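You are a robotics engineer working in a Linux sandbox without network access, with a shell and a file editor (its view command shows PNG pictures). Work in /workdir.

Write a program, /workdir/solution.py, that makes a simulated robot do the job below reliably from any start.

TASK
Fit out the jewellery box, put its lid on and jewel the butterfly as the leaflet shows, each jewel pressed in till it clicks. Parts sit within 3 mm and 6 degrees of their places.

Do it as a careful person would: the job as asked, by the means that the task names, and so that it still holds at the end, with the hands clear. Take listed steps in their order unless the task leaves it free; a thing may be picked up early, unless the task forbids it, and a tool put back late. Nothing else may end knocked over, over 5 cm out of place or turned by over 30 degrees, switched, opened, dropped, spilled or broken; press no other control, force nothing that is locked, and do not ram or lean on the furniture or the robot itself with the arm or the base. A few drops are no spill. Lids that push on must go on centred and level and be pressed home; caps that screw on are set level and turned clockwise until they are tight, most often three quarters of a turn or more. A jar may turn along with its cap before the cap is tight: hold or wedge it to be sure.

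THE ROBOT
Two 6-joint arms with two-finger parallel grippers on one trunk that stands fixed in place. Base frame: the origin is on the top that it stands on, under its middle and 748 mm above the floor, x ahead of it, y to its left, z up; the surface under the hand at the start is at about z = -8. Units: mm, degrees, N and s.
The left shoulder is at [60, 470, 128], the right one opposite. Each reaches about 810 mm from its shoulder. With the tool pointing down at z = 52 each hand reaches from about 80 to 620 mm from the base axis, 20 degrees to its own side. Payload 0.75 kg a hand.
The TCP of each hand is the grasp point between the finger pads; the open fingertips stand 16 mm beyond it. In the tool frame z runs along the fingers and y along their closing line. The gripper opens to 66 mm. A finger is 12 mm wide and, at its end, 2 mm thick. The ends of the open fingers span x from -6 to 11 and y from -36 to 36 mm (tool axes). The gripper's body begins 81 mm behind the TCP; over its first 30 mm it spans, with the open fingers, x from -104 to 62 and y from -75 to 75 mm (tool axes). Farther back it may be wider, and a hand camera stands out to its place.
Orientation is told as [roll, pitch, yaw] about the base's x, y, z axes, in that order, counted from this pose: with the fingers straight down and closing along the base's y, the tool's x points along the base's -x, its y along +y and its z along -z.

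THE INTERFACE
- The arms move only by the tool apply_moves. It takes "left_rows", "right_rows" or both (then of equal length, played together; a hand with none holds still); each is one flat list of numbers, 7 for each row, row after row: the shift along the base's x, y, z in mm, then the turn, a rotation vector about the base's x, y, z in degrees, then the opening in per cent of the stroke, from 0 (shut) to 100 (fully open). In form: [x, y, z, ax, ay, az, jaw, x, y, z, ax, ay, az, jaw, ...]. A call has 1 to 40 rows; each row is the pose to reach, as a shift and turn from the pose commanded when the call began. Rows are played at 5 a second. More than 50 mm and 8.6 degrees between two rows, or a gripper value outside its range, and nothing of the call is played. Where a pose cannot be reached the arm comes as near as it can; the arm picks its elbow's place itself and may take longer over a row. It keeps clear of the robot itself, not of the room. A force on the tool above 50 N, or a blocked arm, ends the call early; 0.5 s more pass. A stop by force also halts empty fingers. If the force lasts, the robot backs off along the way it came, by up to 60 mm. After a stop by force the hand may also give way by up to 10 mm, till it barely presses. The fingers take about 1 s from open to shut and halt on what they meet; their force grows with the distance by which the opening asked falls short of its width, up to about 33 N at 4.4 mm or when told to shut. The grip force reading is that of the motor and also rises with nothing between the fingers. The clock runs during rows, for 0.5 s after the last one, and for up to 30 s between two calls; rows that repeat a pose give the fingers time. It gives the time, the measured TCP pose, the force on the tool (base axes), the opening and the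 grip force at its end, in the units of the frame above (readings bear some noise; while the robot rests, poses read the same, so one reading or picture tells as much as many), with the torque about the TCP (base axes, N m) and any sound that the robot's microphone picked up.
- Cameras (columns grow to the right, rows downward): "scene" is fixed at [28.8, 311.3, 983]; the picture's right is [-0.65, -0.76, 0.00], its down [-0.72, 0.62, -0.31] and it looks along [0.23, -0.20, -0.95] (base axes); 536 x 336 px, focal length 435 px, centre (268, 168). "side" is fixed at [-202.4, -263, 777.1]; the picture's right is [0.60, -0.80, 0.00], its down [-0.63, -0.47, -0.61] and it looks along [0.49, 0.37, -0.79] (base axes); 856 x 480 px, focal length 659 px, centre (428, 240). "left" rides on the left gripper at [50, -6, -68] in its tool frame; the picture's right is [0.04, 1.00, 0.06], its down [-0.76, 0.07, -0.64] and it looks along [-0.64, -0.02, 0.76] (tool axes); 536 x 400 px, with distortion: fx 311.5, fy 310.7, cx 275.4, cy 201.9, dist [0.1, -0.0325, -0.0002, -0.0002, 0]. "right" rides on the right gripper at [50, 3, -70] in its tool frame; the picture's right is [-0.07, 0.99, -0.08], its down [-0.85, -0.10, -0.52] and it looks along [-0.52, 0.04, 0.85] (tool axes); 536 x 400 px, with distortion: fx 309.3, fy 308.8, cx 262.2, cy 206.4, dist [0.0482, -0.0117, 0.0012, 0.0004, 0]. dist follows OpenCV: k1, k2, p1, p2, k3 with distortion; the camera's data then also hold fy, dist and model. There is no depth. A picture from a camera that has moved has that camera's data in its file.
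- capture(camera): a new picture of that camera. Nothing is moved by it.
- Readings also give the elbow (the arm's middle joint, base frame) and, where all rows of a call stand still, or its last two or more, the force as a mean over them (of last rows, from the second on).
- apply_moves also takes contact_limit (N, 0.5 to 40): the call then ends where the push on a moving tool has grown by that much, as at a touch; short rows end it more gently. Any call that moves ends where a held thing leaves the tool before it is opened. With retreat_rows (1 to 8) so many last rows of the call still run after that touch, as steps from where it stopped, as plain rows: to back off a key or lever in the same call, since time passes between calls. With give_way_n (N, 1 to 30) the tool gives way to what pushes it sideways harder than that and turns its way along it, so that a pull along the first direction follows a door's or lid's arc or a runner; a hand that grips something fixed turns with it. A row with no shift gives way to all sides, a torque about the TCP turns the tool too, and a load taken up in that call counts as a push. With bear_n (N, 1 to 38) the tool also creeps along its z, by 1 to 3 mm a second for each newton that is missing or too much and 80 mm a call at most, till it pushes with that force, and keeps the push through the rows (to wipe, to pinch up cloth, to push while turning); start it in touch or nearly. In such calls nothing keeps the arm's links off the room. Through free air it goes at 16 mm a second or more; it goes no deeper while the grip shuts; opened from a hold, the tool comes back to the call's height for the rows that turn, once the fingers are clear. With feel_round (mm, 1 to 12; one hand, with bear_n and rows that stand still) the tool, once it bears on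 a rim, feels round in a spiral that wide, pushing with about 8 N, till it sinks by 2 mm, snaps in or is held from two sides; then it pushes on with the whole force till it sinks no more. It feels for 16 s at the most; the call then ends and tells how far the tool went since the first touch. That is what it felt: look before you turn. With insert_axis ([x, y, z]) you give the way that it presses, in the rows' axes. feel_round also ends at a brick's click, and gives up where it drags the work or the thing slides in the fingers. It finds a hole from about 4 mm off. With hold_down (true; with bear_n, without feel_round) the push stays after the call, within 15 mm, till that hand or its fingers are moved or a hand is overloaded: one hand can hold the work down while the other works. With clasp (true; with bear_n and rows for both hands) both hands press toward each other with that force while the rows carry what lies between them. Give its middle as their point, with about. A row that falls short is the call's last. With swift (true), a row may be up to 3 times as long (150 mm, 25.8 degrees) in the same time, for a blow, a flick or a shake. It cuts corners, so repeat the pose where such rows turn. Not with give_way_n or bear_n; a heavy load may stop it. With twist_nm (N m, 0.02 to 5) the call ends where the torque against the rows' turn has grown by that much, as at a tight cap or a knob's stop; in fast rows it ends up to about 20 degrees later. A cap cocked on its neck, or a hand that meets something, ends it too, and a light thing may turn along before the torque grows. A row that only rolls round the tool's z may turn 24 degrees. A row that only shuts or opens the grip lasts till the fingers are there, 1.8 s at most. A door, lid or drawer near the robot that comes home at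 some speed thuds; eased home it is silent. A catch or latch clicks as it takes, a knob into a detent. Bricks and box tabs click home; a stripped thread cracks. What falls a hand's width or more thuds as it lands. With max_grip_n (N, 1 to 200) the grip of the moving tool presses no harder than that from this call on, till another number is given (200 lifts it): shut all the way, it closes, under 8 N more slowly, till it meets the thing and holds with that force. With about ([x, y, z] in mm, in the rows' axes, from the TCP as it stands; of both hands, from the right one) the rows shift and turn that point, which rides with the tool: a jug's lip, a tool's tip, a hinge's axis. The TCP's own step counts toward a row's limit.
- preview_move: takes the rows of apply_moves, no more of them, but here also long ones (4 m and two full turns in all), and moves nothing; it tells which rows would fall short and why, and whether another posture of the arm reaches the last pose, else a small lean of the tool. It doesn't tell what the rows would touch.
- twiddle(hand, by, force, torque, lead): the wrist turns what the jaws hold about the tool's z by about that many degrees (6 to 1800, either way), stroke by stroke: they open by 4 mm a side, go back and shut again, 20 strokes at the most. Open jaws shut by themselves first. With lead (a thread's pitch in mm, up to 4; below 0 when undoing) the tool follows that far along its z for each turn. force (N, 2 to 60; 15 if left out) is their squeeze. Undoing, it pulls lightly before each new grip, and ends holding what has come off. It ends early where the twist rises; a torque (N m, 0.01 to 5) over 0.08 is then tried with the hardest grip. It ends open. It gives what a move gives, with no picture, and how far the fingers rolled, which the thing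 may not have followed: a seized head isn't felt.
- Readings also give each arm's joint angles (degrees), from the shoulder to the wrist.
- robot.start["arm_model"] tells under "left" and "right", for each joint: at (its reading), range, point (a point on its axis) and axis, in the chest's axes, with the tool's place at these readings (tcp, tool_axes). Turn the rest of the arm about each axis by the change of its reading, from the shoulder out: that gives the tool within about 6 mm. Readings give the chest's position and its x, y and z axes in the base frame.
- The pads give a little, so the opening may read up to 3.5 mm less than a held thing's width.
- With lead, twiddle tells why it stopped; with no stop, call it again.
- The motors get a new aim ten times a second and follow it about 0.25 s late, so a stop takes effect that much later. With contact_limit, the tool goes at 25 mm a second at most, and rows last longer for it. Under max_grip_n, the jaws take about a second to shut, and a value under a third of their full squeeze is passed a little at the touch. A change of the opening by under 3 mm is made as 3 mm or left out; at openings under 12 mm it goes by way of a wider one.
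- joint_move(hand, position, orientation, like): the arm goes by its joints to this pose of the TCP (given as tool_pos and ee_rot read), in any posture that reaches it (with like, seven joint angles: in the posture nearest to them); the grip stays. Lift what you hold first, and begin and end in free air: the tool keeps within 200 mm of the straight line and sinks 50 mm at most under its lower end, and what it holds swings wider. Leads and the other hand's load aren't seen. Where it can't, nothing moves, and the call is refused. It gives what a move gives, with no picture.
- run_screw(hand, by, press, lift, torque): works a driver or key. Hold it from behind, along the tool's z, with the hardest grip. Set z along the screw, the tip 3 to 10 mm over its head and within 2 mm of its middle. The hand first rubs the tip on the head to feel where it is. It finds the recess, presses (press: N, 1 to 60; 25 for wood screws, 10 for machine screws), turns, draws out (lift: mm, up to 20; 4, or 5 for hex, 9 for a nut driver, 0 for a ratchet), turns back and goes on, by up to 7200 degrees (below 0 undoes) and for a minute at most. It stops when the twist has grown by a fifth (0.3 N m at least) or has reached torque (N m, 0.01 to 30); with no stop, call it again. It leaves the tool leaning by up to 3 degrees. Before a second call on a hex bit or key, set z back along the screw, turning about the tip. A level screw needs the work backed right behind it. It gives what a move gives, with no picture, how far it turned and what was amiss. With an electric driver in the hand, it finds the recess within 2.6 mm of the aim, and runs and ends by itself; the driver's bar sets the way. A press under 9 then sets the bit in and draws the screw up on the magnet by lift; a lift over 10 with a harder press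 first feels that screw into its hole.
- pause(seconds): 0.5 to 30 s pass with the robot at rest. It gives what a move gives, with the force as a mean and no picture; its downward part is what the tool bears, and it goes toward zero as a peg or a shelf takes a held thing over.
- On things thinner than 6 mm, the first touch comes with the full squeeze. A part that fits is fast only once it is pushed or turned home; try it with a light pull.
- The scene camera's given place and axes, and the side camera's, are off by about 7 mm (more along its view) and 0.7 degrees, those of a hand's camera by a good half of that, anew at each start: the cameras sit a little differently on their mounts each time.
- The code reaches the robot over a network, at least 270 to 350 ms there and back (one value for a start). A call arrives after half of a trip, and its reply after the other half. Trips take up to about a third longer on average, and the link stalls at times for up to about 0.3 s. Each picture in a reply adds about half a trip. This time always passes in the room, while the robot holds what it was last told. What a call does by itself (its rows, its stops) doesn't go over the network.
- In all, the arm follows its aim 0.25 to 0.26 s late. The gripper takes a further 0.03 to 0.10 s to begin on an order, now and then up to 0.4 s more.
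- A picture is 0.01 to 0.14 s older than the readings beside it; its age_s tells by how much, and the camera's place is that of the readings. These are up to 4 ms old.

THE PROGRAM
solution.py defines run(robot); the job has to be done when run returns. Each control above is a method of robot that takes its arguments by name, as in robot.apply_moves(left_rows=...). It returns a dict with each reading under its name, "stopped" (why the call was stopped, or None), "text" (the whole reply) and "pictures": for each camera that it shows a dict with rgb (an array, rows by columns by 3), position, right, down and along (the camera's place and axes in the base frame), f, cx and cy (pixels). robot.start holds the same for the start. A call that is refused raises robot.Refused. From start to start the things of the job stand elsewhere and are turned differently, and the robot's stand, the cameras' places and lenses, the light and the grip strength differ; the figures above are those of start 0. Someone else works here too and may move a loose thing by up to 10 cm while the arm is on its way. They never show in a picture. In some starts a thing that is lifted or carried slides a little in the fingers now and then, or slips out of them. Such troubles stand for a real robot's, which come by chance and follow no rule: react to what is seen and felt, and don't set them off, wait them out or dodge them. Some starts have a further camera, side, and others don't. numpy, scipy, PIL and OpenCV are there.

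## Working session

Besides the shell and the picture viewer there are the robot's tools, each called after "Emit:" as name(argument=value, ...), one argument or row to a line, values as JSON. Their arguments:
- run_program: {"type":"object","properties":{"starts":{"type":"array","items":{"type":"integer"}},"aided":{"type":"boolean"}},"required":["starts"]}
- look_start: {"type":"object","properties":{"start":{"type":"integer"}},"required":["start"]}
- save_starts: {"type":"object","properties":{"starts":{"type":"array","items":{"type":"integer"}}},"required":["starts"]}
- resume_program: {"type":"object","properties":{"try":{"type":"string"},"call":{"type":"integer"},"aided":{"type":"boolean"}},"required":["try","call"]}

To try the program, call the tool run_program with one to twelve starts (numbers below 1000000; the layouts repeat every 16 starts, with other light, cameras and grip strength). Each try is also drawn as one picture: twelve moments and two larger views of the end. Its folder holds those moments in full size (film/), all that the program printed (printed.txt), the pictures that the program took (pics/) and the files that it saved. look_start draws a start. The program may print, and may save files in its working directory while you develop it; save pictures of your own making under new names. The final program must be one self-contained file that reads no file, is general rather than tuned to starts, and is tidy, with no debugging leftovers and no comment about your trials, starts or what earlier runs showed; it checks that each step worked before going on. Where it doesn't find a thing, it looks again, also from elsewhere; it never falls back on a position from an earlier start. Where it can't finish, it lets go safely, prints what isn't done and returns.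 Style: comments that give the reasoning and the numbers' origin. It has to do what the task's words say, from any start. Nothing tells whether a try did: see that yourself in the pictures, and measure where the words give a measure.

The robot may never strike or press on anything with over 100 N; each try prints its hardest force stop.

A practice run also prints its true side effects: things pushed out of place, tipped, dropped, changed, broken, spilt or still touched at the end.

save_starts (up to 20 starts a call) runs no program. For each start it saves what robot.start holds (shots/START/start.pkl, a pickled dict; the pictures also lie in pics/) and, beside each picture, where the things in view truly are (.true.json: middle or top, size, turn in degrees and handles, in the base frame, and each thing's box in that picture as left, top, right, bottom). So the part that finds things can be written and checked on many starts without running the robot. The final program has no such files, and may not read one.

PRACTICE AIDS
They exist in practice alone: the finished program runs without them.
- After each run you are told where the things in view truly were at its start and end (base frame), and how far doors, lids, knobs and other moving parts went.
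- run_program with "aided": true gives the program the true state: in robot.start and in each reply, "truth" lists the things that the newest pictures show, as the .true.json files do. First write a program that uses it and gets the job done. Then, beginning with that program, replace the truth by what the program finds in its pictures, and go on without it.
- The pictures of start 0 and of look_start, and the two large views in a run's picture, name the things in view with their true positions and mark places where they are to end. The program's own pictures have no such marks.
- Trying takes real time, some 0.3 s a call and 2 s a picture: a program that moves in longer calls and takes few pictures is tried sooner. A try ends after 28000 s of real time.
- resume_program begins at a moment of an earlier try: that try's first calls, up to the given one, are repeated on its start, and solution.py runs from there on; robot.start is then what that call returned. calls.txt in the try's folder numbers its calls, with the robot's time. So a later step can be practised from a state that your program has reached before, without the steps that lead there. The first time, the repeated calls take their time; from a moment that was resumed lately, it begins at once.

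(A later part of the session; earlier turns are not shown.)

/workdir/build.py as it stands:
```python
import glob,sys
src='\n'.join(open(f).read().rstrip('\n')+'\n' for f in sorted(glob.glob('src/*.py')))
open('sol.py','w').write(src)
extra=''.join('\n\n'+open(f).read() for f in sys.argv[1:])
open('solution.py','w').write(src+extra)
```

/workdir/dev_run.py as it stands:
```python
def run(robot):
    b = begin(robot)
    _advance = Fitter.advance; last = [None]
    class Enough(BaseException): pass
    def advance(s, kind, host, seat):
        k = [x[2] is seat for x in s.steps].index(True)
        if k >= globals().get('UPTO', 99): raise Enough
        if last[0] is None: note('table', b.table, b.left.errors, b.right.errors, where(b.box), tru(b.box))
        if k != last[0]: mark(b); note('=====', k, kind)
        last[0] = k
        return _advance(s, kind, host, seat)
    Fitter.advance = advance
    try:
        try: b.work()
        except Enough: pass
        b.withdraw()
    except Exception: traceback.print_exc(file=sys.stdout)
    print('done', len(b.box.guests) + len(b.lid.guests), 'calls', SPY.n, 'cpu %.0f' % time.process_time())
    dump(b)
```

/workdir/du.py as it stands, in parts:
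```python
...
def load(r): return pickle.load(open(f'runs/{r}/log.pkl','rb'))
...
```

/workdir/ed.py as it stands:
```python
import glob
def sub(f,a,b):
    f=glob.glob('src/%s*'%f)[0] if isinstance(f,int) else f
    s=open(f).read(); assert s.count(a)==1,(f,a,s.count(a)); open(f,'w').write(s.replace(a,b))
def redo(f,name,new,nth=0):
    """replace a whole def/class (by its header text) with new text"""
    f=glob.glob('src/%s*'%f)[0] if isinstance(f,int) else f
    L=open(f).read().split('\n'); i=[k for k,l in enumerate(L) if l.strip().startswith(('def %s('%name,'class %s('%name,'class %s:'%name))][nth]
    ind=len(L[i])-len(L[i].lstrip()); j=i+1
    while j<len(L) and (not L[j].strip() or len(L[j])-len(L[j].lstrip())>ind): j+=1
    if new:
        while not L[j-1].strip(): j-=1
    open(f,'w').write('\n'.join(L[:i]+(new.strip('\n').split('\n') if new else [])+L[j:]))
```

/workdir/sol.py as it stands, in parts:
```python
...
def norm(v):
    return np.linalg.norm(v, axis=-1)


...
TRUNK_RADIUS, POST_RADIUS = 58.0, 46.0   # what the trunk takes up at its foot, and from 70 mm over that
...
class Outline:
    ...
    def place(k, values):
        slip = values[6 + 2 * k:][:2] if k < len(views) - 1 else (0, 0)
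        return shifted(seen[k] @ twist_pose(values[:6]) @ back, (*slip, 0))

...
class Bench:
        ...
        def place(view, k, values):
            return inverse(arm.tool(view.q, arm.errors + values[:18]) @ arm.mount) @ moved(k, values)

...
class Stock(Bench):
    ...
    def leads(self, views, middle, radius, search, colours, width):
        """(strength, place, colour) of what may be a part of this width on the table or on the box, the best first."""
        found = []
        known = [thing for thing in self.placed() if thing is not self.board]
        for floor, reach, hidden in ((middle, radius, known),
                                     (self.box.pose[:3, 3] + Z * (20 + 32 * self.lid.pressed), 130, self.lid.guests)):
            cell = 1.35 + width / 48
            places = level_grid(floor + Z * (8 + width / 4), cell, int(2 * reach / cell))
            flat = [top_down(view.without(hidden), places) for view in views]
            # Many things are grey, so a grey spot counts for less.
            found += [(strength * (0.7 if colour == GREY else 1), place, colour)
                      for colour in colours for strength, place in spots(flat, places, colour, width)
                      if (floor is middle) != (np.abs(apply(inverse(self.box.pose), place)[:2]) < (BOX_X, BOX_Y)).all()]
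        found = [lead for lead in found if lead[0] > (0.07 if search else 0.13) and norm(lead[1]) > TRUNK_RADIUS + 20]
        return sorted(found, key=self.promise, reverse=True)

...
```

```bash
cd /workdir && export OMP_NUM_THREADS=1 && python3 - <<'E'
import json,glob
for s in range(16):
    f=glob.glob(f'shots/{s}/pics/*scene.true.json')[0]; T=json.load(open(f)); T=T if isinstance(T,list) else T['things']
    print(s,max(t.get('centre',t.get('middle',[0]))[0] for t in T if 'jewel' in t['name'] or 'pad' in t['name']),[(t.get('centre'),t.get('yaw')) for t in T if 'leaf' in t['name']])
E
python3 - <<'E'
from ed import *
sub(60,'''        found = [lead for lead in found if lead[0] > (0.07 if search else 0.13) and norm(lead[1]) > TRUNK_RADIUS + 20]
''','''        # Left out: the trunk's foot, the floor behind the bench's edge, and what seems to lie behind the leaflet.
        found = [(strength, place, colour) for strength, place, colour in found
                 if strength > (0.07 if search else 0.13) and norm(place) > TRUNK_RADIUS + 12 and -20 < place[0] < 540]
''')
E
python3 build.py dev_log.py dev_run.py; cp -r src src_ctx13
```

```text
0 397.0 []
1 414.0 []
2 358.0 []
3 377.0 []
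4 407.0 []
5 344.0 []
6 397.0 []
7 352.0 []
8 397.0 []
9 374.0 []
10 332.0 []
11 374.0 []
12 390.0 []
13 429.0 []
14 348.0 []
15 370.0 []
```

Emit:
run_program(
  starts=[224,225,226,227,229,230,233,234,235,236,238,246],
  aided=true,
)

```text
start 224: the program ran to its end; ended at 2098 s after 906 calls; force stops 0; side effects: none; picture: runs/037_start224/film.png
truly, at the start (base frame, mm): walnut jewellery box middle [338.0, 182.0, 17.0], turned -143.0 degrees; butterfly lid middle [277.0, 400.0, 10.0], turned 4.0 degrees; long divider middle [343.0, -77.0, 17.0], turned 97.0 degrees; short divider middle [368.0, -31.0, 17.0], turned 97.0 degrees; short divider middle [398.0, -28.0, 17.0], turned 97.0 degrees; purple ring pad middle [397.0, -137.0, 18.0], turned -96.0 degrees; large teal jewel middle [246.0, -4.0, 7.0], turned 81.0 degrees; large teal jewel middle [293.0, -40.0, 7.0], turned 119.0 degrees; small pink jewel middle [303.0, -124.0, 7.0], turned -120.0 degrees; small pink jewel middle [256.0, -87.0, 7.0], turned -36.0 degrees; small blue jewel middle [277.0, 46.0, 1.0], turned -121.0 degrees; small blue jewel middle [288.0, 1.0, 7.0], turned -81.0 degrees; large purple jewel middle [221.0, -186.0, 2.0], turned 109.0 degrees; large purple jewel middle [298.0, -82.0, 7.0], turned -164.0 degrees; small teal jewel middle [261.0, -129.0, 7.0], turned -123.0 degrees; small teal jewel middle [308.0, -166.0, 7.0], turned -96.0 degrees
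truly, at the end (base frame, mm): walnut jewellery box middle [337.0, 184.0, 17.0], turned -143.0 degrees; butterfly lid middle [337.0, 183.0, 54.0], turned -142.0 degrees; long divider middle [337.0, 184.0, 16.0], turned -143.0 degrees; short divider middle [314.0, 166.0, 16.0], turned 128.0 degrees; short divider middle [360.0, 201.0, 16.0], turned 127.0 degrees; purple ring pad middle [320.0, 205.0, 17.0], turned -143.0 degrees; large teal jewel middle [410.0, 191.0, 56.0], turned 14.0 degrees; large teal jewel middle [311.0, 115.0, 56.0], turned -23.0 degrees; small pink jewel middle [373.0, 186.0, 56.0], turned 52.0 degrees; small pink jewel middle [326.0, 149.0, 56.0], turned 76.0 degrees; small blue jewel middle [297.0, 140.0, 56.0], turned -83.0 degrees; small blue jewel middle [389.0, 211.0, 56.0], turned -58.0 degrees; large purple jewel middle [277.0, 180.0, 56.0], turned -3.0 degrees; large purple jewel middle [356.0, 241.0, 56.0], turned -36.0 degrees; small teal jewel middle [307.0, 180.0, 56.0], turned 139.0 degrees; small teal jewel middle [348.0, 212.0, 56.0], turned -12.0 degrees
done 15 calls 906 cpu 99

start 225: the program ran to its end; ended at 2037 s after 894 calls; force stops 0; side effects: none; picture: runs/037_start225/film.png
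truly, at the start (base frame, mm): walnut jewellery box middle [312.0, 174.0, 23.0], turned 175.0 degrees; butterfly lid middle [324.0, 387.0, 16.0], turned -46.0 degrees; long divider middle [306.0, -86.0, 23.0], turned 81.0 degrees; short divider middle [356.0, -48.0, 23.0], turned 86.0 degrees; short divider middle [398.0, -56.0, 23.0], turned 86.0 degrees; purple ring pad middle [389.0, -180.0, 25.0], turned -61.0 degrees; large teal jewel middle [282.0, 41.0, 8.0], turned 176.0 degrees; large teal jewel middle [280.0, -42.0, 13.0], turned 167.0 degrees; small pink jewel middle [203.0, -126.0, 6.0], turned 53.0 degrees; small pink jewel middle [327.0, 40.0, 8.0], turned -40.0 degrees; small blue jewel middle [274.0, -126.0, 13.0], turned 117.0 degrees; small blue jewel middle [297.0, -198.0, 8.0], turned 60.0 degrees; large purple jewel middle [247.0, -193.0, 8.0], turned -45.0 degrees; large purple jewel middle [277.0, -84.0, 13.0], turned 26.0 degrees; small teal jewel middle [238.0, -39.0, 13.0], turned 108.0 degrees; small teal jewel middle [414.0, -56.0, 8.0], turned 24.0 degrees
truly, at the end (base frame, mm): walnut jewellery box middle [311.0, 174.0, 23.0], turned 175.0 degrees; butterfly lid middle [311.0, 174.0, 60.0], turned 175.0 degrees; long divider middle [311.0, 174.0, 22.0], turned 175.0 degrees; short divider middle [282.0, 176.0, 22.0], turned 85.0 degrees; short divider middle [340.0, 171.0, 22.0], turned 85.0 degrees; purple ring pad middle [313.0, 203.0, 23.0], turned -7.0 degrees; large teal jewel middle [246.0, 142.0, 62.0], turned 171.0 degrees; large teal jewel middle [370.0, 131.0, 62.0], turned 72.0 degrees; small pink jewel middle [339.0, 152.0, 62.0], turned -5.0 degrees; small pink jewel middle [280.0, 157.0, 62.0], turned -166.0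 degrees; small blue jewel middle [368.0, 159.0, 62.0], turned 66.0 degrees; small blue jewel middle [253.0, 169.0, 62.0], turned -5.0 degrees; large purple jewel middle [364.0, 204.0, 62.0], turned -94.0 degrees; large purple jewel middle [264.0, 212.0, 62.0], turned -113.0 degrees; small teal jewel middle [287.0, 192.0, 62.0], turned -107.0 degrees; small teal jewel middle [338.0, 188.0, 62.0], turned -176.0 degrees
done 15 calls 894 cpu 98

start 226: the program ran to its end; ended at 7187 s after 2596 calls; force stops 0; side effects: none; picture: runs/037_start226/film.png
truly, at the start (base frame, mm): walnut jewellery box middle [218.0, 207.0, 23.0], turned -175.0 degrees; butterfly lid middle [275.0, 429.0, 17.0], turned 66.0 degrees; long divider middle [292.0, -86.0, 23.0], turned 92.0 degrees; short divider middle [321.0, -43.0, 23.0], turned 92.0 degrees; short divider middle [351.0, -42.0, 23.0], turned 92.0 degrees; purple ring pad middle [358.0, -176.0, 25.0], turned -74.0 degrees; large teal jewel middle [306.0, 49.0, 8.0], turned -93.0 degrees; large teal jewel middle [208.0, -174.0, 14.0], turned 151.0 degrees; small pink jewel middle [243.0, -4.0, 13.0], turned -138.0 degrees; small pink jewel middle [248.0, -130.0, 13.0], turned 55.0 degrees; small blue jewel middle [353.0, 50.0, 8.0], turned 170.0 degrees; small blue jewel middle [272.0, -198.0, 6.0], turned -62.0 degrees; large purple jewel middle [246.0, -88.0, 14.0], turned -151.0 degrees; large purple jewel middle [212.0, 42.0, 8.0], turned -27.0 degrees; small teal jewel middle [206.0, -132.0, 13.0], turned -20.0 degrees; small teal jewel middle [204.0, -90.0, 13.0], turned 64.0 degrees
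truly, at the end (base frame, mm): walnut jewellery box middle [218.0, 206.0, 23.0], turned -175.0 degrees; butterfly lid middle [218.0, 206.0, 61.0], turned -175.0 degrees; long divider middle [218.0, 206.0, 22.0], turned -175.0 degrees; short divider middle [246.0, 209.0, 22.0], turned 95.0 degrees; short divider middle [189.0, 204.0, 22.0], turned 95.0 degrees; purple ring pad middle [216.0, 235.0, 24.0], turned 7.0 degrees; large teal jewel middle [283.0, 173.0, 63.0], turned -72.0 degrees; large teal jewel middle [160.0, 163.0, 63.0], turned 20.0 degrees; small pink jewel middle [190.0, 184.0, 62.0], turned 153.0 degrees; small pink jewel middle [250.0, 188.0, 62.0], turned 38.0 degrees; small blue jewel middle [161.0, 191.0, 62.0], turned 173.0 degrees; small blue jewel middle [277.0, 201.0, 62.0], turned 169.0 degrees; large purple jewel middle [265.0, 244.0, 63.0], turned 152.0 degrees; large purple jewel middle [166.0, 236.0, 63.0], turned -52.0 degrees; small teal jewel middle [243.0, 224.0, 62.0], turned 129.0 degrees; small teal jewel middle [191.0, 220.0, 62.0], turned 174.0 degrees
the jewel is no longer where it was; looking again
the small pink jewel is nowhere to be seen; looking again
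the small pink jewel is nowhere to be seen; looking again
the small pink jewel is nowhere to be seen; looking again
the small pink jewel is nowhere to be seen; looking again
done 15 calls 2596 cpu 1093

start 227: the program ran to its end; ended at 1931 s after 799 calls; force stops 0; side effects: none; picture: runs/037_start227/film.png
truly, at the start (base frame, mm): walnut jewellery box middle [291.0, 21.0, 19.0], turned -154.0 degrees; butterfly lid middle [212.0, 249.0, 12.0], turned -12.0 degrees; long divider middle [323.0, -256.0, 19.0], turned 95.0 degrees; short divider middle [349.0, -211.0, 19.0], turned 95.0 degrees; short divider middle [378.0, -209.0, 19.0], turned 95.0 degrees; purple ring pad middle [377.0, -304.0, 21.0], turned 97.0 degrees; large teal jewel middle [229.0, -129.0, 4.0], turned 102.0 degrees; large teal jewel middle [277.0, -260.0, 9.0], turned -87.0 degrees; small pink jewel middle [231.0, -223.0, 9.0], turned 17.0 degrees; small pink jewel middle [239.0, -306.0, 9.0], turned 93.0 degrees; small blue jewel middle [269.0, -177.0, 9.0], turned 46.0 degrees; small blue jewel middle [285.0, -344.0, 9.0], turned 178.0 degrees; large purple jewel middle [243.0, -348.0, 9.0], turned 152.0 degrees; large purple jewel middle [273.0, -219.0, 9.0], turned 146.0 degrees; small teal jewel middle [281.0, -302.0, 9.0], turned 4.0 degrees; small teal jewel middle [235.0, -264.0, 9.0], turned 104.0 degrees
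truly, at the end (base frame, mm): walnut jewellery box middle [291.0, 22.0, 19.0], turned -154.0 degrees; butterfly lid middle [291.0, 22.0, 56.0], turned -154.0 degrees; long divider middle [291.0, 22.0, 18.0], turned -154.0 degrees; short divider middle [317.0, 35.0, 18.0], turned 116.0 degrees; short divider middle [264.0, 9.0, 18.0], turned -64.0 degrees; purple ring pad middle [280.0, 48.0, 19.0], turned 27.0 degrees; large teal jewel middle [364.0, 15.0, 58.0], turned -142.0 degrees; large teal jewel middle [252.0, -39.0, 58.0], turned 74.0 degrees; small pink jewel middle [273.0, -9.0, 58.0], turned 119.0 degrees; small pink jewel middle [327.0, 18.0, 58.0], turned -31.0 degrees; small blue jewel middle [243.0, -12.0, 58.0], turned 146.0 degrees; small blue jewel middle [348.0, 39.0, 58.0], turned 99.0 degrees; large purple jewel middle [322.0, 75.0, 58.0], turned -167.0 degrees; large purple jewel middle [232.0, 31.0, 58.0], turned -158.0 degrees; small teal jewel middle [261.0, 26.0, 58.0], turned 89.0 degrees; small teal jewel middle [308.0, 48.0, 58.0], turned 10.0 degrees
done 15 calls 799 cpu 90

start 229: the program ran to its end; ended at 1892 s after 819 calls; force stops 0; side effects: none; picture: runs/037_start229/film.png
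truly, at the start (base frame, mm): walnut jewellery box middle [219.0, 3.0, 16.0], turned 91.0 degrees; butterfly lid middle [222.0, 268.0, 10.0], turned -76.0 degrees; long divider middle [295.0, -300.0, 16.0], turned 85.0 degrees; short divider middle [328.0, -260.0, 16.0], turned 85.0 degrees; short divider middle [348.0, -263.0, 16.0], turned 86.0 degrees; purple ring pad middle [344.0, -388.0, 18.0], turned 41.0 degrees; large teal jewel middle [211.0, -176.0, 1.0], turned 92.0 degrees; large teal jewel middle [249.0, -296.0, 7.0], turned -151.0 degrees; small pink jewel middle [203.0, -334.0, 6.0], turned 103.0 degrees; small pink jewel middle [293.0, -156.0, 1.0], turned -77.0 degrees; small blue jewel middle [207.0, -292.0, 6.0], turned 124.0 degrees; small blue jewel middle [242.0, -379.0, 6.0], turned -168.0 degrees; large purple jewel middle [200.0, -376.0, 7.0], turned 13.0 degrees; large purple jewel middle [252.0, -254.0, 7.0], turned 44.0 degrees; small teal jewel middle [211.0, -250.0, 6.0], turned 167.0 degrees; small teal jewel middle [245.0, -337.0, 6.0], turned 80.0 degrees
truly, at the end (base frame, mm): walnut jewellery box middle [222.0, 9.0, 16.0], turned 92.0 degrees; butterfly lid middle [222.0, 9.0, 54.0], turned 92.0 degrees; long divider middle [222.0, 9.0, 15.0], turned 92.0 degrees; short divider middle [221.0, 38.0, 15.0], turned -178.0 degrees; short divider middle [222.0, -20.0, 15.0], turned -178.0 degrees; purple ring pad middle [250.0, 11.0, 17.0], turned -91.0 degrees; large teal jewel middle [186.0, -54.0, 56.0], turned -131.0 degrees; large teal jewel middle [183.0, 70.0, 56.0], turned -29.0 degrees; small pink jewel middle [203.0, -22.0, 55.0], turned -16.0 degrees; small pink jewel middle [201.0, 38.0, 55.0], turned 14.0 degrees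; small blue jewel middle [214.0, -49.0, 55.0], turned 8.0 degrees; small blue jewel middle [211.0, 67.0, 55.0], turned -165.0 degrees; large purple jewel middle [258.0, -40.0, 56.0], turned -121.0 degrees; large purple jewel middle [255.0, 60.0, 56.0], turned 62.0 degrees; small teal jewel middle [238.0, 35.0, 55.0], turned -147.0 degrees; small teal jewel middle [239.0, -17.0, 55.0], turned -53.0 degrees
done 15 calls 819 cpu 89

start 230: the program ran to its end; ended at 2103 s after 890 calls; force stops 0; side effects: none; picture: runs/037_start230/film.png
truly, at the start (base frame, mm): walnut jewellery box middle [310.0, 168.0, 20.0], turned 152.0 degrees; butterfly lid middle [287.0, 452.0, 13.0], turned -54.0 degrees; long divider middle [309.0, -76.0, 20.0], turned 87.0 degrees; short divider middle [341.0, -36.0, 20.0], turned 87.0 degrees; short divider middle [371.0, -38.0, 20.0], turned 87.0 degrees; purple ring pad middle [357.0, -194.0, 18.0], turned -40.0 degrees; large teal jewel middle [265.0, -32.0, 10.0], turned 88.0 degrees; large teal jewel middle [263.0, -74.0, 10.0], turned 115.0 degrees; small pink jewel middle [261.0, -116.0, 10.0], turned -97.0 degrees; small pink jewel middle [290.0, 55.0, 4.0], turned -116.0 degrees; small blue jewel middle [223.0, -30.0, 10.0], turned -132.0 degrees; small blue jewel middle [262.0, -202.0, 5.0], turned 80.0 degrees; large purple jewel middle [204.0, -185.0, 4.0], turned -157.0 degrees; large purple jewel middle [226.0, 12.0, 10.0], turned -141.0 degrees; small teal jewel middle [219.0, -113.0, 10.0], turned 147.0 degrees; small teal jewel middle [397.0, 52.0, 4.0], turned -180.0 degrees
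truly, at the end (base frame, mm): walnut jewellery box middle [310.0, 166.0, 20.0], turned 152.0 degrees; butterfly lid middle [311.0, 165.0, 57.0], turned 152.0 degrees; long divider middle [310.0, 166.0, 19.0], turned 152.0 degrees; short divider middle [336.0, 153.0, 19.0], turned 62.0 degrees; short divider middle [285.0, 179.0, 19.0], turned -118.0 degrees; purple ring pad middle [323.0, 191.0, 20.0], turned -29.0 degrees; large teal jewel middle [238.0, 161.0, 59.0], turned -105.0 degrees; large teal jewel middle [347.0, 103.0, 59.0], turned -33.0 degrees; small pink jewel middle [328.0, 134.0, 59.0], turned 9.0 degrees; small pink jewel middle [275.0, 162.0, 59.0], turned 5.0 degrees; small blue jewel middle [255.0, 184.0, 59.0], turned -162.0 degrees; small blue jewel middle [357.0, 129.0, 59.0], turned 130.0 degrees; large purple jewel middle [371.0, 172.0, 59.0], turned 60.0 degrees; large purple jewel middle [283.0, 219.0, 59.0], turned -65.0 degrees; small teal jewel middle [341.0, 167.0, 59.0], turned -3.0 degrees; small teal jewel middle [295.0, 192.0, 59.0], turned -179.0 degrees
done 15 calls 890 cpu 110

start 233: the program ran to its end; ended at 2220 s after 973 calls; force stops 0; side effects: none; picture: runs/037_start233/film.png
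truly, at the start (base frame, mm): walnut jewellery box middle [348.0, 143.0, 18.0], turned -179.0 degrees; butterfly lid middle [345.0, 353.0, 11.0], turned 56.0 degrees; long divider middle [332.0, -59.0, 18.0], turned 86.0 degrees; short divider middle [365.0, -19.0, 18.0], turned 86.0 degrees; short divider middle [407.0, -16.0, 18.0], turned 85.0 degrees; purple ring pad middle [374.0, -128.0, 20.0], turned 63.0 degrees; large teal jewel middle [289.0, -14.0, 9.0], turned 126.0 degrees; large teal jewel middle [286.0, -56.0, 9.0], turned 59.0 degrees; small pink jewel middle [212.0, -118.0, 2.0], turned -155.0 degrees; small pink jewel middle [284.0, -98.0, 8.0], turned 144.0 degrees; small blue jewel middle [244.0, -53.0, 8.0], turned 3.0 degrees; small blue jewel middle [343.0, -194.0, 3.0], turned -178.0 degrees; large purple jewel middle [239.0, -137.0, 9.0], turned 164.0 degrees; large purple jewel middle [250.0, 30.0, 9.0], turned -175.0 degrees; small teal jewel middle [292.0, 28.0, 8.0], turned 17.0 degrees; small teal jewel middle [247.0, -11.0, 8.0], turned -35.0 degrees
truly, at the end (base frame, mm): walnut jewellery box middle [349.0, 143.0, 18.0], turned -179.0 degrees; butterfly lid middle [350.0, 142.0, 55.0], turned -179.0 degrees; long divider middle [349.0, 143.0, 17.0], turned -179.0 degrees; short divider middle [320.0, 142.0, 17.0], turned 91.0 degrees; short divider middle [378.0, 144.0, 17.0], turned 91.0 degrees; purple ring pad middle [350.0, 172.0, 18.0], turned -177.0 degrees; large teal jewel middle [289.0, 102.0, 58.0], turned 83.0 degrees; large teal jewel middle [413.0, 106.0, 58.0], turned -89.0 degrees; small pink jewel middle [380.0, 123.0, 57.0], turned 156.0 degrees; small pink jewel middle [320.0, 121.0, 57.0], turned -95.0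 degrees; small blue jewel middle [408.0, 134.0, 57.0], turned 80.0 degrees; small blue jewel middle [292.0, 131.0, 57.0], turned -13.0 degrees; large purple jewel middle [299.0, 175.0, 58.0], turned -105.0 degrees; large purple jewel middle [399.0, 177.0, 58.0], turned 143.0 degrees; small teal jewel middle [375.0, 159.0, 57.0], turned -71.0 degrees; small teal jewel middle [323.0, 157.0, 57.0], turned -123.0 degrees
the short divider has shifted in the fingers; looking again
done 15 calls 973 cpu 99

start 234: the program ran to its end; ended at 3015 s after 1267 calls; force stops 0; side effects: none; picture: runs/037_start234/film.png
truly, at the start (base frame, mm): walnut jewellery box middle [213.0, 184.0, 24.0], turned -85.0 degrees; butterfly lid middle [285.0, 423.0, 18.0], turned -106.0 degrees; long divider middle [294.0, -84.0, 24.0], turned 86.0 degrees; short divider middle [326.0, -44.0, 24.0], turned 88.0 degrees; short divider middle [356.0, -45.0, 24.0], turned 88.0 degrees; purple ring pad middle [332.0, -142.0, 26.0], turned -178.0 degrees; large teal jewel middle [167.0, 32.0, 10.0], turned -16.0 degrees; large teal jewel middle [296.0, 49.0, 10.0], turned -174.0 degrees; small pink jewel middle [280.0, -239.0, 8.0], turned 172.0 degrees; small pink jewel middle [250.0, 39.0, 9.0], turned -36.0 degrees; small blue jewel middle [247.0, -125.0, 14.0], turned -124.0 degrees; small blue jewel middle [206.0, -81.0, 14.0], turned -5.0 degrees; large purple jewel middle [203.0, -165.0, 15.0], turned 110.0 degrees; large purple jewel middle [250.0, -41.0, 15.0], turned 21.0 degrees; small teal jewel middle [208.0, -39.0, 14.0], turned 71.0 degrees; small teal jewel middle [245.0, -167.0, 14.0], turned -23.0 degrees
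truly, at the end (base frame, mm): walnut jewellery box middle [210.0, 186.0, 24.0], turned -85.0 degrees; butterfly lid middle [209.0, 185.0, 62.0], turned -85.0 degrees; long divider middle [210.0, 186.0, 23.0], turned -85.0 degrees; short divider middle [208.0, 214.0, 23.0], turned 5.0 degrees; short divider middle [212.0, 157.0, 23.0], turned -175.0 degrees; purple ring pad middle [181.0, 182.0, 25.0], turned -90.0 degrees; large teal jewel middle [242.0, 250.0, 64.0], turned 123.0 degrees; large teal jewel middle [253.0, 127.0, 64.0], turned -12.0 degrees; small pink jewel middle [227.0, 217.0, 63.0], turned -3.0 degrees; small pink jewel middle [232.0, 157.0, 63.0], turned 178.0 degrees; small blue jewel middle [214.0, 244.0, 63.0], turned -41.0 degrees; small blue jewel middle [225.0, 128.0, 63.0], turned -166.0 degrees; large purple jewel middle [171.0, 232.0, 64.0], turned -9.0 degrees; large purple jewel middle [180.0, 132.0, 64.0], turned -107.0 degrees; small teal jewel middle [196.0, 158.0, 63.0], turned -29.0 degrees; small teal jewel middle [191.0, 209.0, 63.0], turned 175.0 degrees
the short divider has shifted in the fingers; looking again
the short divider has shifted in the fingers; looking again
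the short divider does not go in; looking again
the jewel does not go in; looking again
done 15 calls 1267 cpu 120

start 235: the program ran to its end; ended at 1964 s after 866 calls; force stops 0; side effects: none; picture: runs/037_start235/film.png
truly, at the start (base frame, mm): walnut jewellery box middle [350.0, 194.0, 23.0], turned -16.0 degrees; butterfly lid middle [277.0, 440.0, 17.0], turned 79.0 degrees; long divider middle [328.0, -57.0, 24.0], turned 88.0 degrees; short divider middle [361.0, -17.0, 24.0], turned 86.0 degrees; short divider middle [391.0, -19.0, 24.0], turned 86.0 degrees; purple ring pad middle [370.0, -126.0, 25.0], turned 166.0 degrees; large teal jewel middle [285.0, -12.0, 14.0], turned 66.0 degrees; large teal jewel middle [282.0, -54.0, 14.0], turned -82.0 degrees; small pink jewel middle [238.0, -94.0, 13.0], turned -73.0 degrees; small pink jewel middle [374.0, 73.0, 8.0], turned -131.0 degrees; small blue jewel middle [243.0, -10.0, 13.0], turned -13.0 degrees; small blue jewel middle [277.0, -138.0, 13.0], turned 98.0 degrees; large purple jewel middle [235.0, -135.0, 14.0], turned -158.0 degrees; large purple jewel middle [246.0, 32.0, 14.0], turned -60.0 degrees; small teal jewel middle [279.0, -96.0, 13.0], turned 105.0 degrees; small teal jewel middle [240.0, -52.0, 13.0], turned -87.0 degrees
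truly, at the end (base frame, mm): walnut jewellery box middle [350.0, 193.0, 23.0], turned -16.0 degrees; butterfly lid middle [351.0, 192.0, 61.0], turned -16.0 degrees; long divider middle [350.0, 193.0, 22.0], turned -16.0 degrees; short divider middle [378.0, 185.0, 22.0], turned -106.0 degrees; short divider middle [322.0, 202.0, 22.0], turned 74.0 degrees; purple ring pad middle [343.0, 167.0, 24.0], turned 163.0 degrees; large teal jewel middle [301.0, 246.0, 63.0], turned -84.0 degrees; large teal jewel middle [421.0, 212.0, 63.0], turned -112.0 degrees; small pink jewel middle [327.0, 220.0, 62.0], turned -43.0 degrees; small pink jewel middle [385.0, 203.0, 62.0], turned -57.0 degrees; small blue jewel middle [409.0, 186.0, 62.0], turned 123.0 degrees; small blue jewel middle [298.0, 218.0, 62.0], turned -114.0 degrees; large purple jewel middle [293.0, 173.0, 63.0], turned -23.0 degrees; large purple jewel middle [389.0, 146.0, 63.0], turned 0.0 degrees; small teal jewel middle [321.0, 184.0, 62.0], turned 150.0 degrees; small teal jewel middle [371.0, 170.0, 62.0], turned -177.0 degrees
the jewel has shifted in the fingers; looking again
done 15 calls 866 cpu 98

start 236: the program ran to its end; ended at 1776 s after 760 calls; force stops 0; side effects: none; picture: runs/037_start236/film.png
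truly, at the start (base frame, mm): walnut jewellery box middle [266.0, 6.0, 17.0], turned 172.0 degrees; butterfly lid middle [245.0, 264.0, 11.0], turned 120.0 degrees; long divider middle [331.0, -241.0, 17.0], turned 91.0 degrees; short divider middle [360.0, -198.0, 17.0], turned 91.0 degrees; short divider middle [401.0, -206.0, 17.0], turned 90.0 degrees; purple ring pad middle [379.0, -306.0, 19.0], turned 18.0 degrees; large teal jewel middle [241.0, -159.0, 8.0], turned -161.0 degrees; large teal jewel middle [246.0, -327.0, 8.0], turned -145.0 degrees; small pink jewel middle [245.0, -285.0, 7.0], turned -70.0 degrees; small pink jewel middle [283.0, -158.0, 7.0], turned 36.0 degrees; small blue jewel middle [220.0, -114.0, 2.0], turned -27.0 degrees; small blue jewel middle [300.0, -353.0, 2.0], turned -14.0 degrees; large purple jewel middle [285.0, -242.0, 8.0], turned 58.0 degrees; large purple jewel middle [275.0, -114.0, 3.0], turned -162.0 degrees; small teal jewel middle [287.0, -284.0, 7.0], turned 168.0 degrees; small teal jewel middle [390.0, -110.0, 2.0], turned 115.0 degrees
truly, at the end (base frame, mm): walnut jewellery box middle [266.0, 6.0, 17.0], turned 172.0 degrees; butterfly lid middle [267.0, 6.0, 55.0], turned 172.0 degrees; long divider middle [266.0, 6.0, 16.0], turned 172.0 degrees; short divider middle [238.0, 10.0, 16.0], turned 82.0 degrees; short divider middle [295.0, 2.0, 16.0], turned -98.0 degrees; purple ring pad middle [270.0, 32.0, 18.0], turned 172.0 degrees; large teal jewel middle [200.0, -22.0, 57.0], turned 26.0 degrees; large teal jewel middle [323.0, -40.0, 57.0], turned 133.0 degrees; small pink jewel middle [234.0, -9.0, 56.0], turned 87.0 degrees; small pink jewel middle [294.0, -18.0, 56.0], turned 164.0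 degrees; small blue jewel middle [208.0, 5.0, 56.0], turned 70.0 degrees; small blue jewel middle [323.0, -12.0, 56.0], turned 53.0 degrees; large purple jewel middle [222.0, 47.0, 57.0], turned 170.0 degrees; large purple jewel middle [321.0, 33.0, 57.0], turned -163.0 degrees; small teal jewel middle [295.0, 18.0, 56.0], turned 115.0 degrees; small teal jewel middle [243.0, 26.0, 56.0], turned 152.0 degrees
done 15 calls 760 cpu 85

start 238: the program ran to its end; ended at 1882 s after 822 calls; force stops 0; side effects: none; picture: runs/037_start238/film.png
truly, at the start (base frame, mm): walnut jewellery box middle [274.0, 239.0, 22.0], turned -85.0 degrees; butterfly lid middle [312.0, 539.0, 15.0], turned -177.0 degrees; long divider middle [289.0, -22.0, 22.0], turned 84.0 degrees; short divider middle [334.0, 8.0, 22.0], turned 86.0 degrees; short divider middle [353.0, 13.0, 22.0], turned 84.0 degrees; purple ring pad middle [348.0, -122.0, 23.0], turned -148.0 degrees; large teal jewel middle [210.0, 70.0, 12.0], turned -63.0 degrees; large teal jewel middle [243.0, -18.0, 12.0], turned -89.0 degrees; small pink jewel middle [202.0, -13.0, 12.0], turned -6.0 degrees; small pink jewel middle [263.0, 110.0, 7.0], turned -6.0 degrees; small blue jewel middle [239.0, -59.0, 12.0], turned 144.0 degrees; small blue jewel middle [291.0, -134.0, 5.0], turned -86.0 degrees; large purple jewel middle [203.0, -128.0, 7.0], turned -107.0 degrees; large purple jewel middle [248.0, 24.0, 12.0], turned -11.0 degrees; small teal jewel middle [197.0, -55.0, 12.0], turned -147.0 degrees; small teal jewel middle [206.0, 28.0, 12.0], turned 38.0 degrees
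truly, at the end (base frame, mm): walnut jewellery box middle [275.0, 238.0, 22.0], turned -85.0 degrees; butterfly lid middle [275.0, 238.0, 59.0], turned -85.0 degrees; long divider middle [275.0, 238.0, 21.0], turned 95.0 degrees; short divider middle [273.0, 267.0, 21.0], turned -175.0 degrees; short divider middle [277.0, 209.0, 21.0], turned -175.0 degrees; purple ring pad middle [248.0, 236.0, 22.0], turned -85.0 degrees; large teal jewel middle [308.0, 303.0, 61.0], turned 167.0 degrees; large teal jewel middle [319.0, 179.0, 61.0], turned 21.0 degrees; small pink jewel middle [293.0, 269.0, 61.0], turned -106.0 degrees; small pink jewel middle [298.0, 209.0, 61.0], turned -1.0 degrees; small blue jewel middle [291.0, 181.0, 61.0], turned 74.0 degrees; small blue jewel middle [280.0, 296.0, 61.0], turned -93.0 degrees; large purple jewel middle [237.0, 284.0, 61.0], turned -21.0 degrees; large purple jewel middle [246.0, 185.0, 61.0], turned -125.0 degrees; small teal jewel middle [257.0, 262.0, 61.0], turned -52.0 degrees; small teal jewel middle [262.0, 210.0, 61.0], turned -47.0 degrees
done 15 calls 822 cpu 98

start 246: the program ran to its end; ended at 2187 s after 957 calls; force stops 0; side effects: none; picture: runs/037_start246/film.png
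truly, at the start (base frame, mm): walnut jewellery box middle [309.0, 168.0, 20.0], turned 152.0 degrees; butterfly lid middle [287.0, 452.0, 13.0], turned -54.0 degrees; long divider middle [309.0, -76.0, 20.0], turned 87.0 degrees; short divider middle [341.0, -36.0, 20.0], turned 87.0 degrees; short divider middle [371.0, -38.0, 20.0], turned 87.0 degrees; purple ring pad middle [356.0, -196.0, 18.0], turned -41.0 degrees; large teal jewel middle [265.0, -32.0, 10.0], turned 88.0 degrees; large teal jewel middle [263.0, -74.0, 10.0], turned 115.0 degrees; small pink jewel middle [261.0, -116.0, 10.0], turned -97.0 degrees; small pink jewel middle [290.0, 55.0, 4.0], turned -116.0 degrees; small blue jewel middle [223.0, -30.0, 10.0], turned -132.0 degrees; small blue jewel middle [269.0, -191.0, 3.0], turned -178.0 degrees; large purple jewel middle [201.0, -210.0, 5.0], turned 140.0 degrees; large purple jewel middle [226.0, 12.0, 10.0], turned -141.0 degrees; small teal jewel middle [219.0, -113.0, 10.0], turned 147.0 degrees; small teal jewel middle [397.0, 52.0, 4.0], turned -180.0 degrees
truly, at the end (base frame, mm): walnut jewellery box middle [310.0, 168.0, 20.0], turned 152.0 degrees; butterfly lid middle [310.0, 167.0, 57.0], turned 152.0 degrees; long divider middle [310.0, 167.0, 19.0], turned 152.0 degrees; short divider middle [284.0, 181.0, 19.0], turned 62.0 degrees; short divider middle [336.0, 154.0, 19.0], turned 62.0 degrees; purple ring pad middle [322.0, 194.0, 20.0], turned -29.0 degrees; large teal jewel middle [347.0, 105.0, 59.0], turned -15.0 degrees; large teal jewel middle [238.0, 163.0, 59.0], turned -123.0 degrees; small pink jewel middle [327.0, 136.0, 59.0], turned 54.0 degrees; small pink jewel middle [274.0, 164.0, 59.0], turned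 -160.0 degrees; small blue jewel middle [254.0, 186.0, 59.0], turned -161.0 degrees; small blue jewel middle [357.0, 131.0, 59.0], turned 146.0 degrees; large purple jewel middle [370.0, 174.0, 59.0], turned 2.0 degrees; large purple jewel middle [282.0, 221.0, 59.0], turned -65.0 degrees; small teal jewel middle [295.0, 194.0, 59.0], turned 162.0 degrees; small teal jewel middle [341.0, 169.0, 59.0], turned 1.0 degrees
done 15 calls 957 cpu 117
```

```bash
cd /workdir && ls && wc -l src/* && grep -n "nowhere\|no longer" runs/037_start226/notes.txt | head -20 && wc -l runs/037_start226/notes.txt
```

```text
an1.py
an2.py
base0.py
box0.py
build.py
cal0.py
cal1.py
cal2.py
cal3.py
cal4.py
dev_log.py
dev_run.py
dev_trunk.py
du.py
e1.py
e2.py
e3.py
e4.py
e5.py
e6.py
e7.py
ed.py
final_v1.py
fing0.py
fits0.pkl
fits1.pkl
fr0.py
fr1.py
holds.pkl
hues.pkl
insp.pkl
insp_h.pkl
insp_s.pkl
jw.pkl
jw0.pkl
jw1.pkl
kin0.py
lid0.py
lidtex.npy
mkres.py
mont.py
mounts.pkl
o0.txt
o1.txt
o2.txt
pics
recal.py
res.py
runs
seat.pkl
seatl.pkl
shots
sol.py
solution.py
src
src_ctx10
src_ctx11
src_ctx12
src_ctx13
src_ctx3
src_ctx4
src_ctx5
src_ctx6
src_ctx7
src_ctx8
src_ctx9
st1.py
st2.py
st3.py
st4.py
start0
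surv.pkl
t1.py
t10.py
t11.py
t12.py
t13.py
t14.py
t15.py
t2.py
t20.py
t21.py
t22.py
t23.py
t24.py
t25.py
t26.py
t27.py
t28.py
t29.py
t3.py
t30.py
t31.py
t32.py
t33.py
t34.py
t35.py
t36.py
t37.py
t38.py
t39.py
t4.py
t40.py
t41.py
t42.py
t43.py
t44.py
t45.py
t46.py
t47.py
t48.py
t49.py
t5.py
t50.py
t51.py
t52.py
t53.py
t54.py
t55.py
t56.py
t57.py
t58.py
t59.py
t6.py
t60.py
t61.py
t62.py
t63.py
t64.py
t65.py
t7.py
t70.py
t71.py
t72.py
t73.py
t74.py
t75.py
t76.py
t77.py
t78.py
t79.py
t8.py
t80.py
t81.py
t82.py
t83.py
t84.py
t85.py
t86.py
t87.py
t88.py
t89.py
t9.py
t90.py
t91.py
t92.py
t92_0.pkl
t92_1.pkl
t93.py
t94.py
t95.py
t96.py
t97.py
t_scan.py
traj.py
truth.py
upto.py
v
wing0.py
x1.py
x2.py
x3.py
x4.py
x5.py
x6.py
x_cal.py
x_help.py
   127 src/10_geometry.py
   281 src/20_arm.py
   332 src/30_view.py
   139 src/40_shapes.py
   406 src/45_things.py
   251 src/50_bench.py
   205 src/60_stock.py
    87 src/70_plan.py
   292 src/80_fit.py
  2120 total
113:412 1021s TROUBLE the jewel is no longer where it was
196:833 2276s TROUBLE the small pink jewel is nowhere to be seen
247:1137 3196s TROUBLE the small pink jewel is nowhere to be seen
298:1442 4107s TROUBLE the small pink jewel is nowhere to be seen
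350:1759 5083s TROUBLE the small pink jewel is nowhere to be seen
628 runs/037_start226/notes.txt
```

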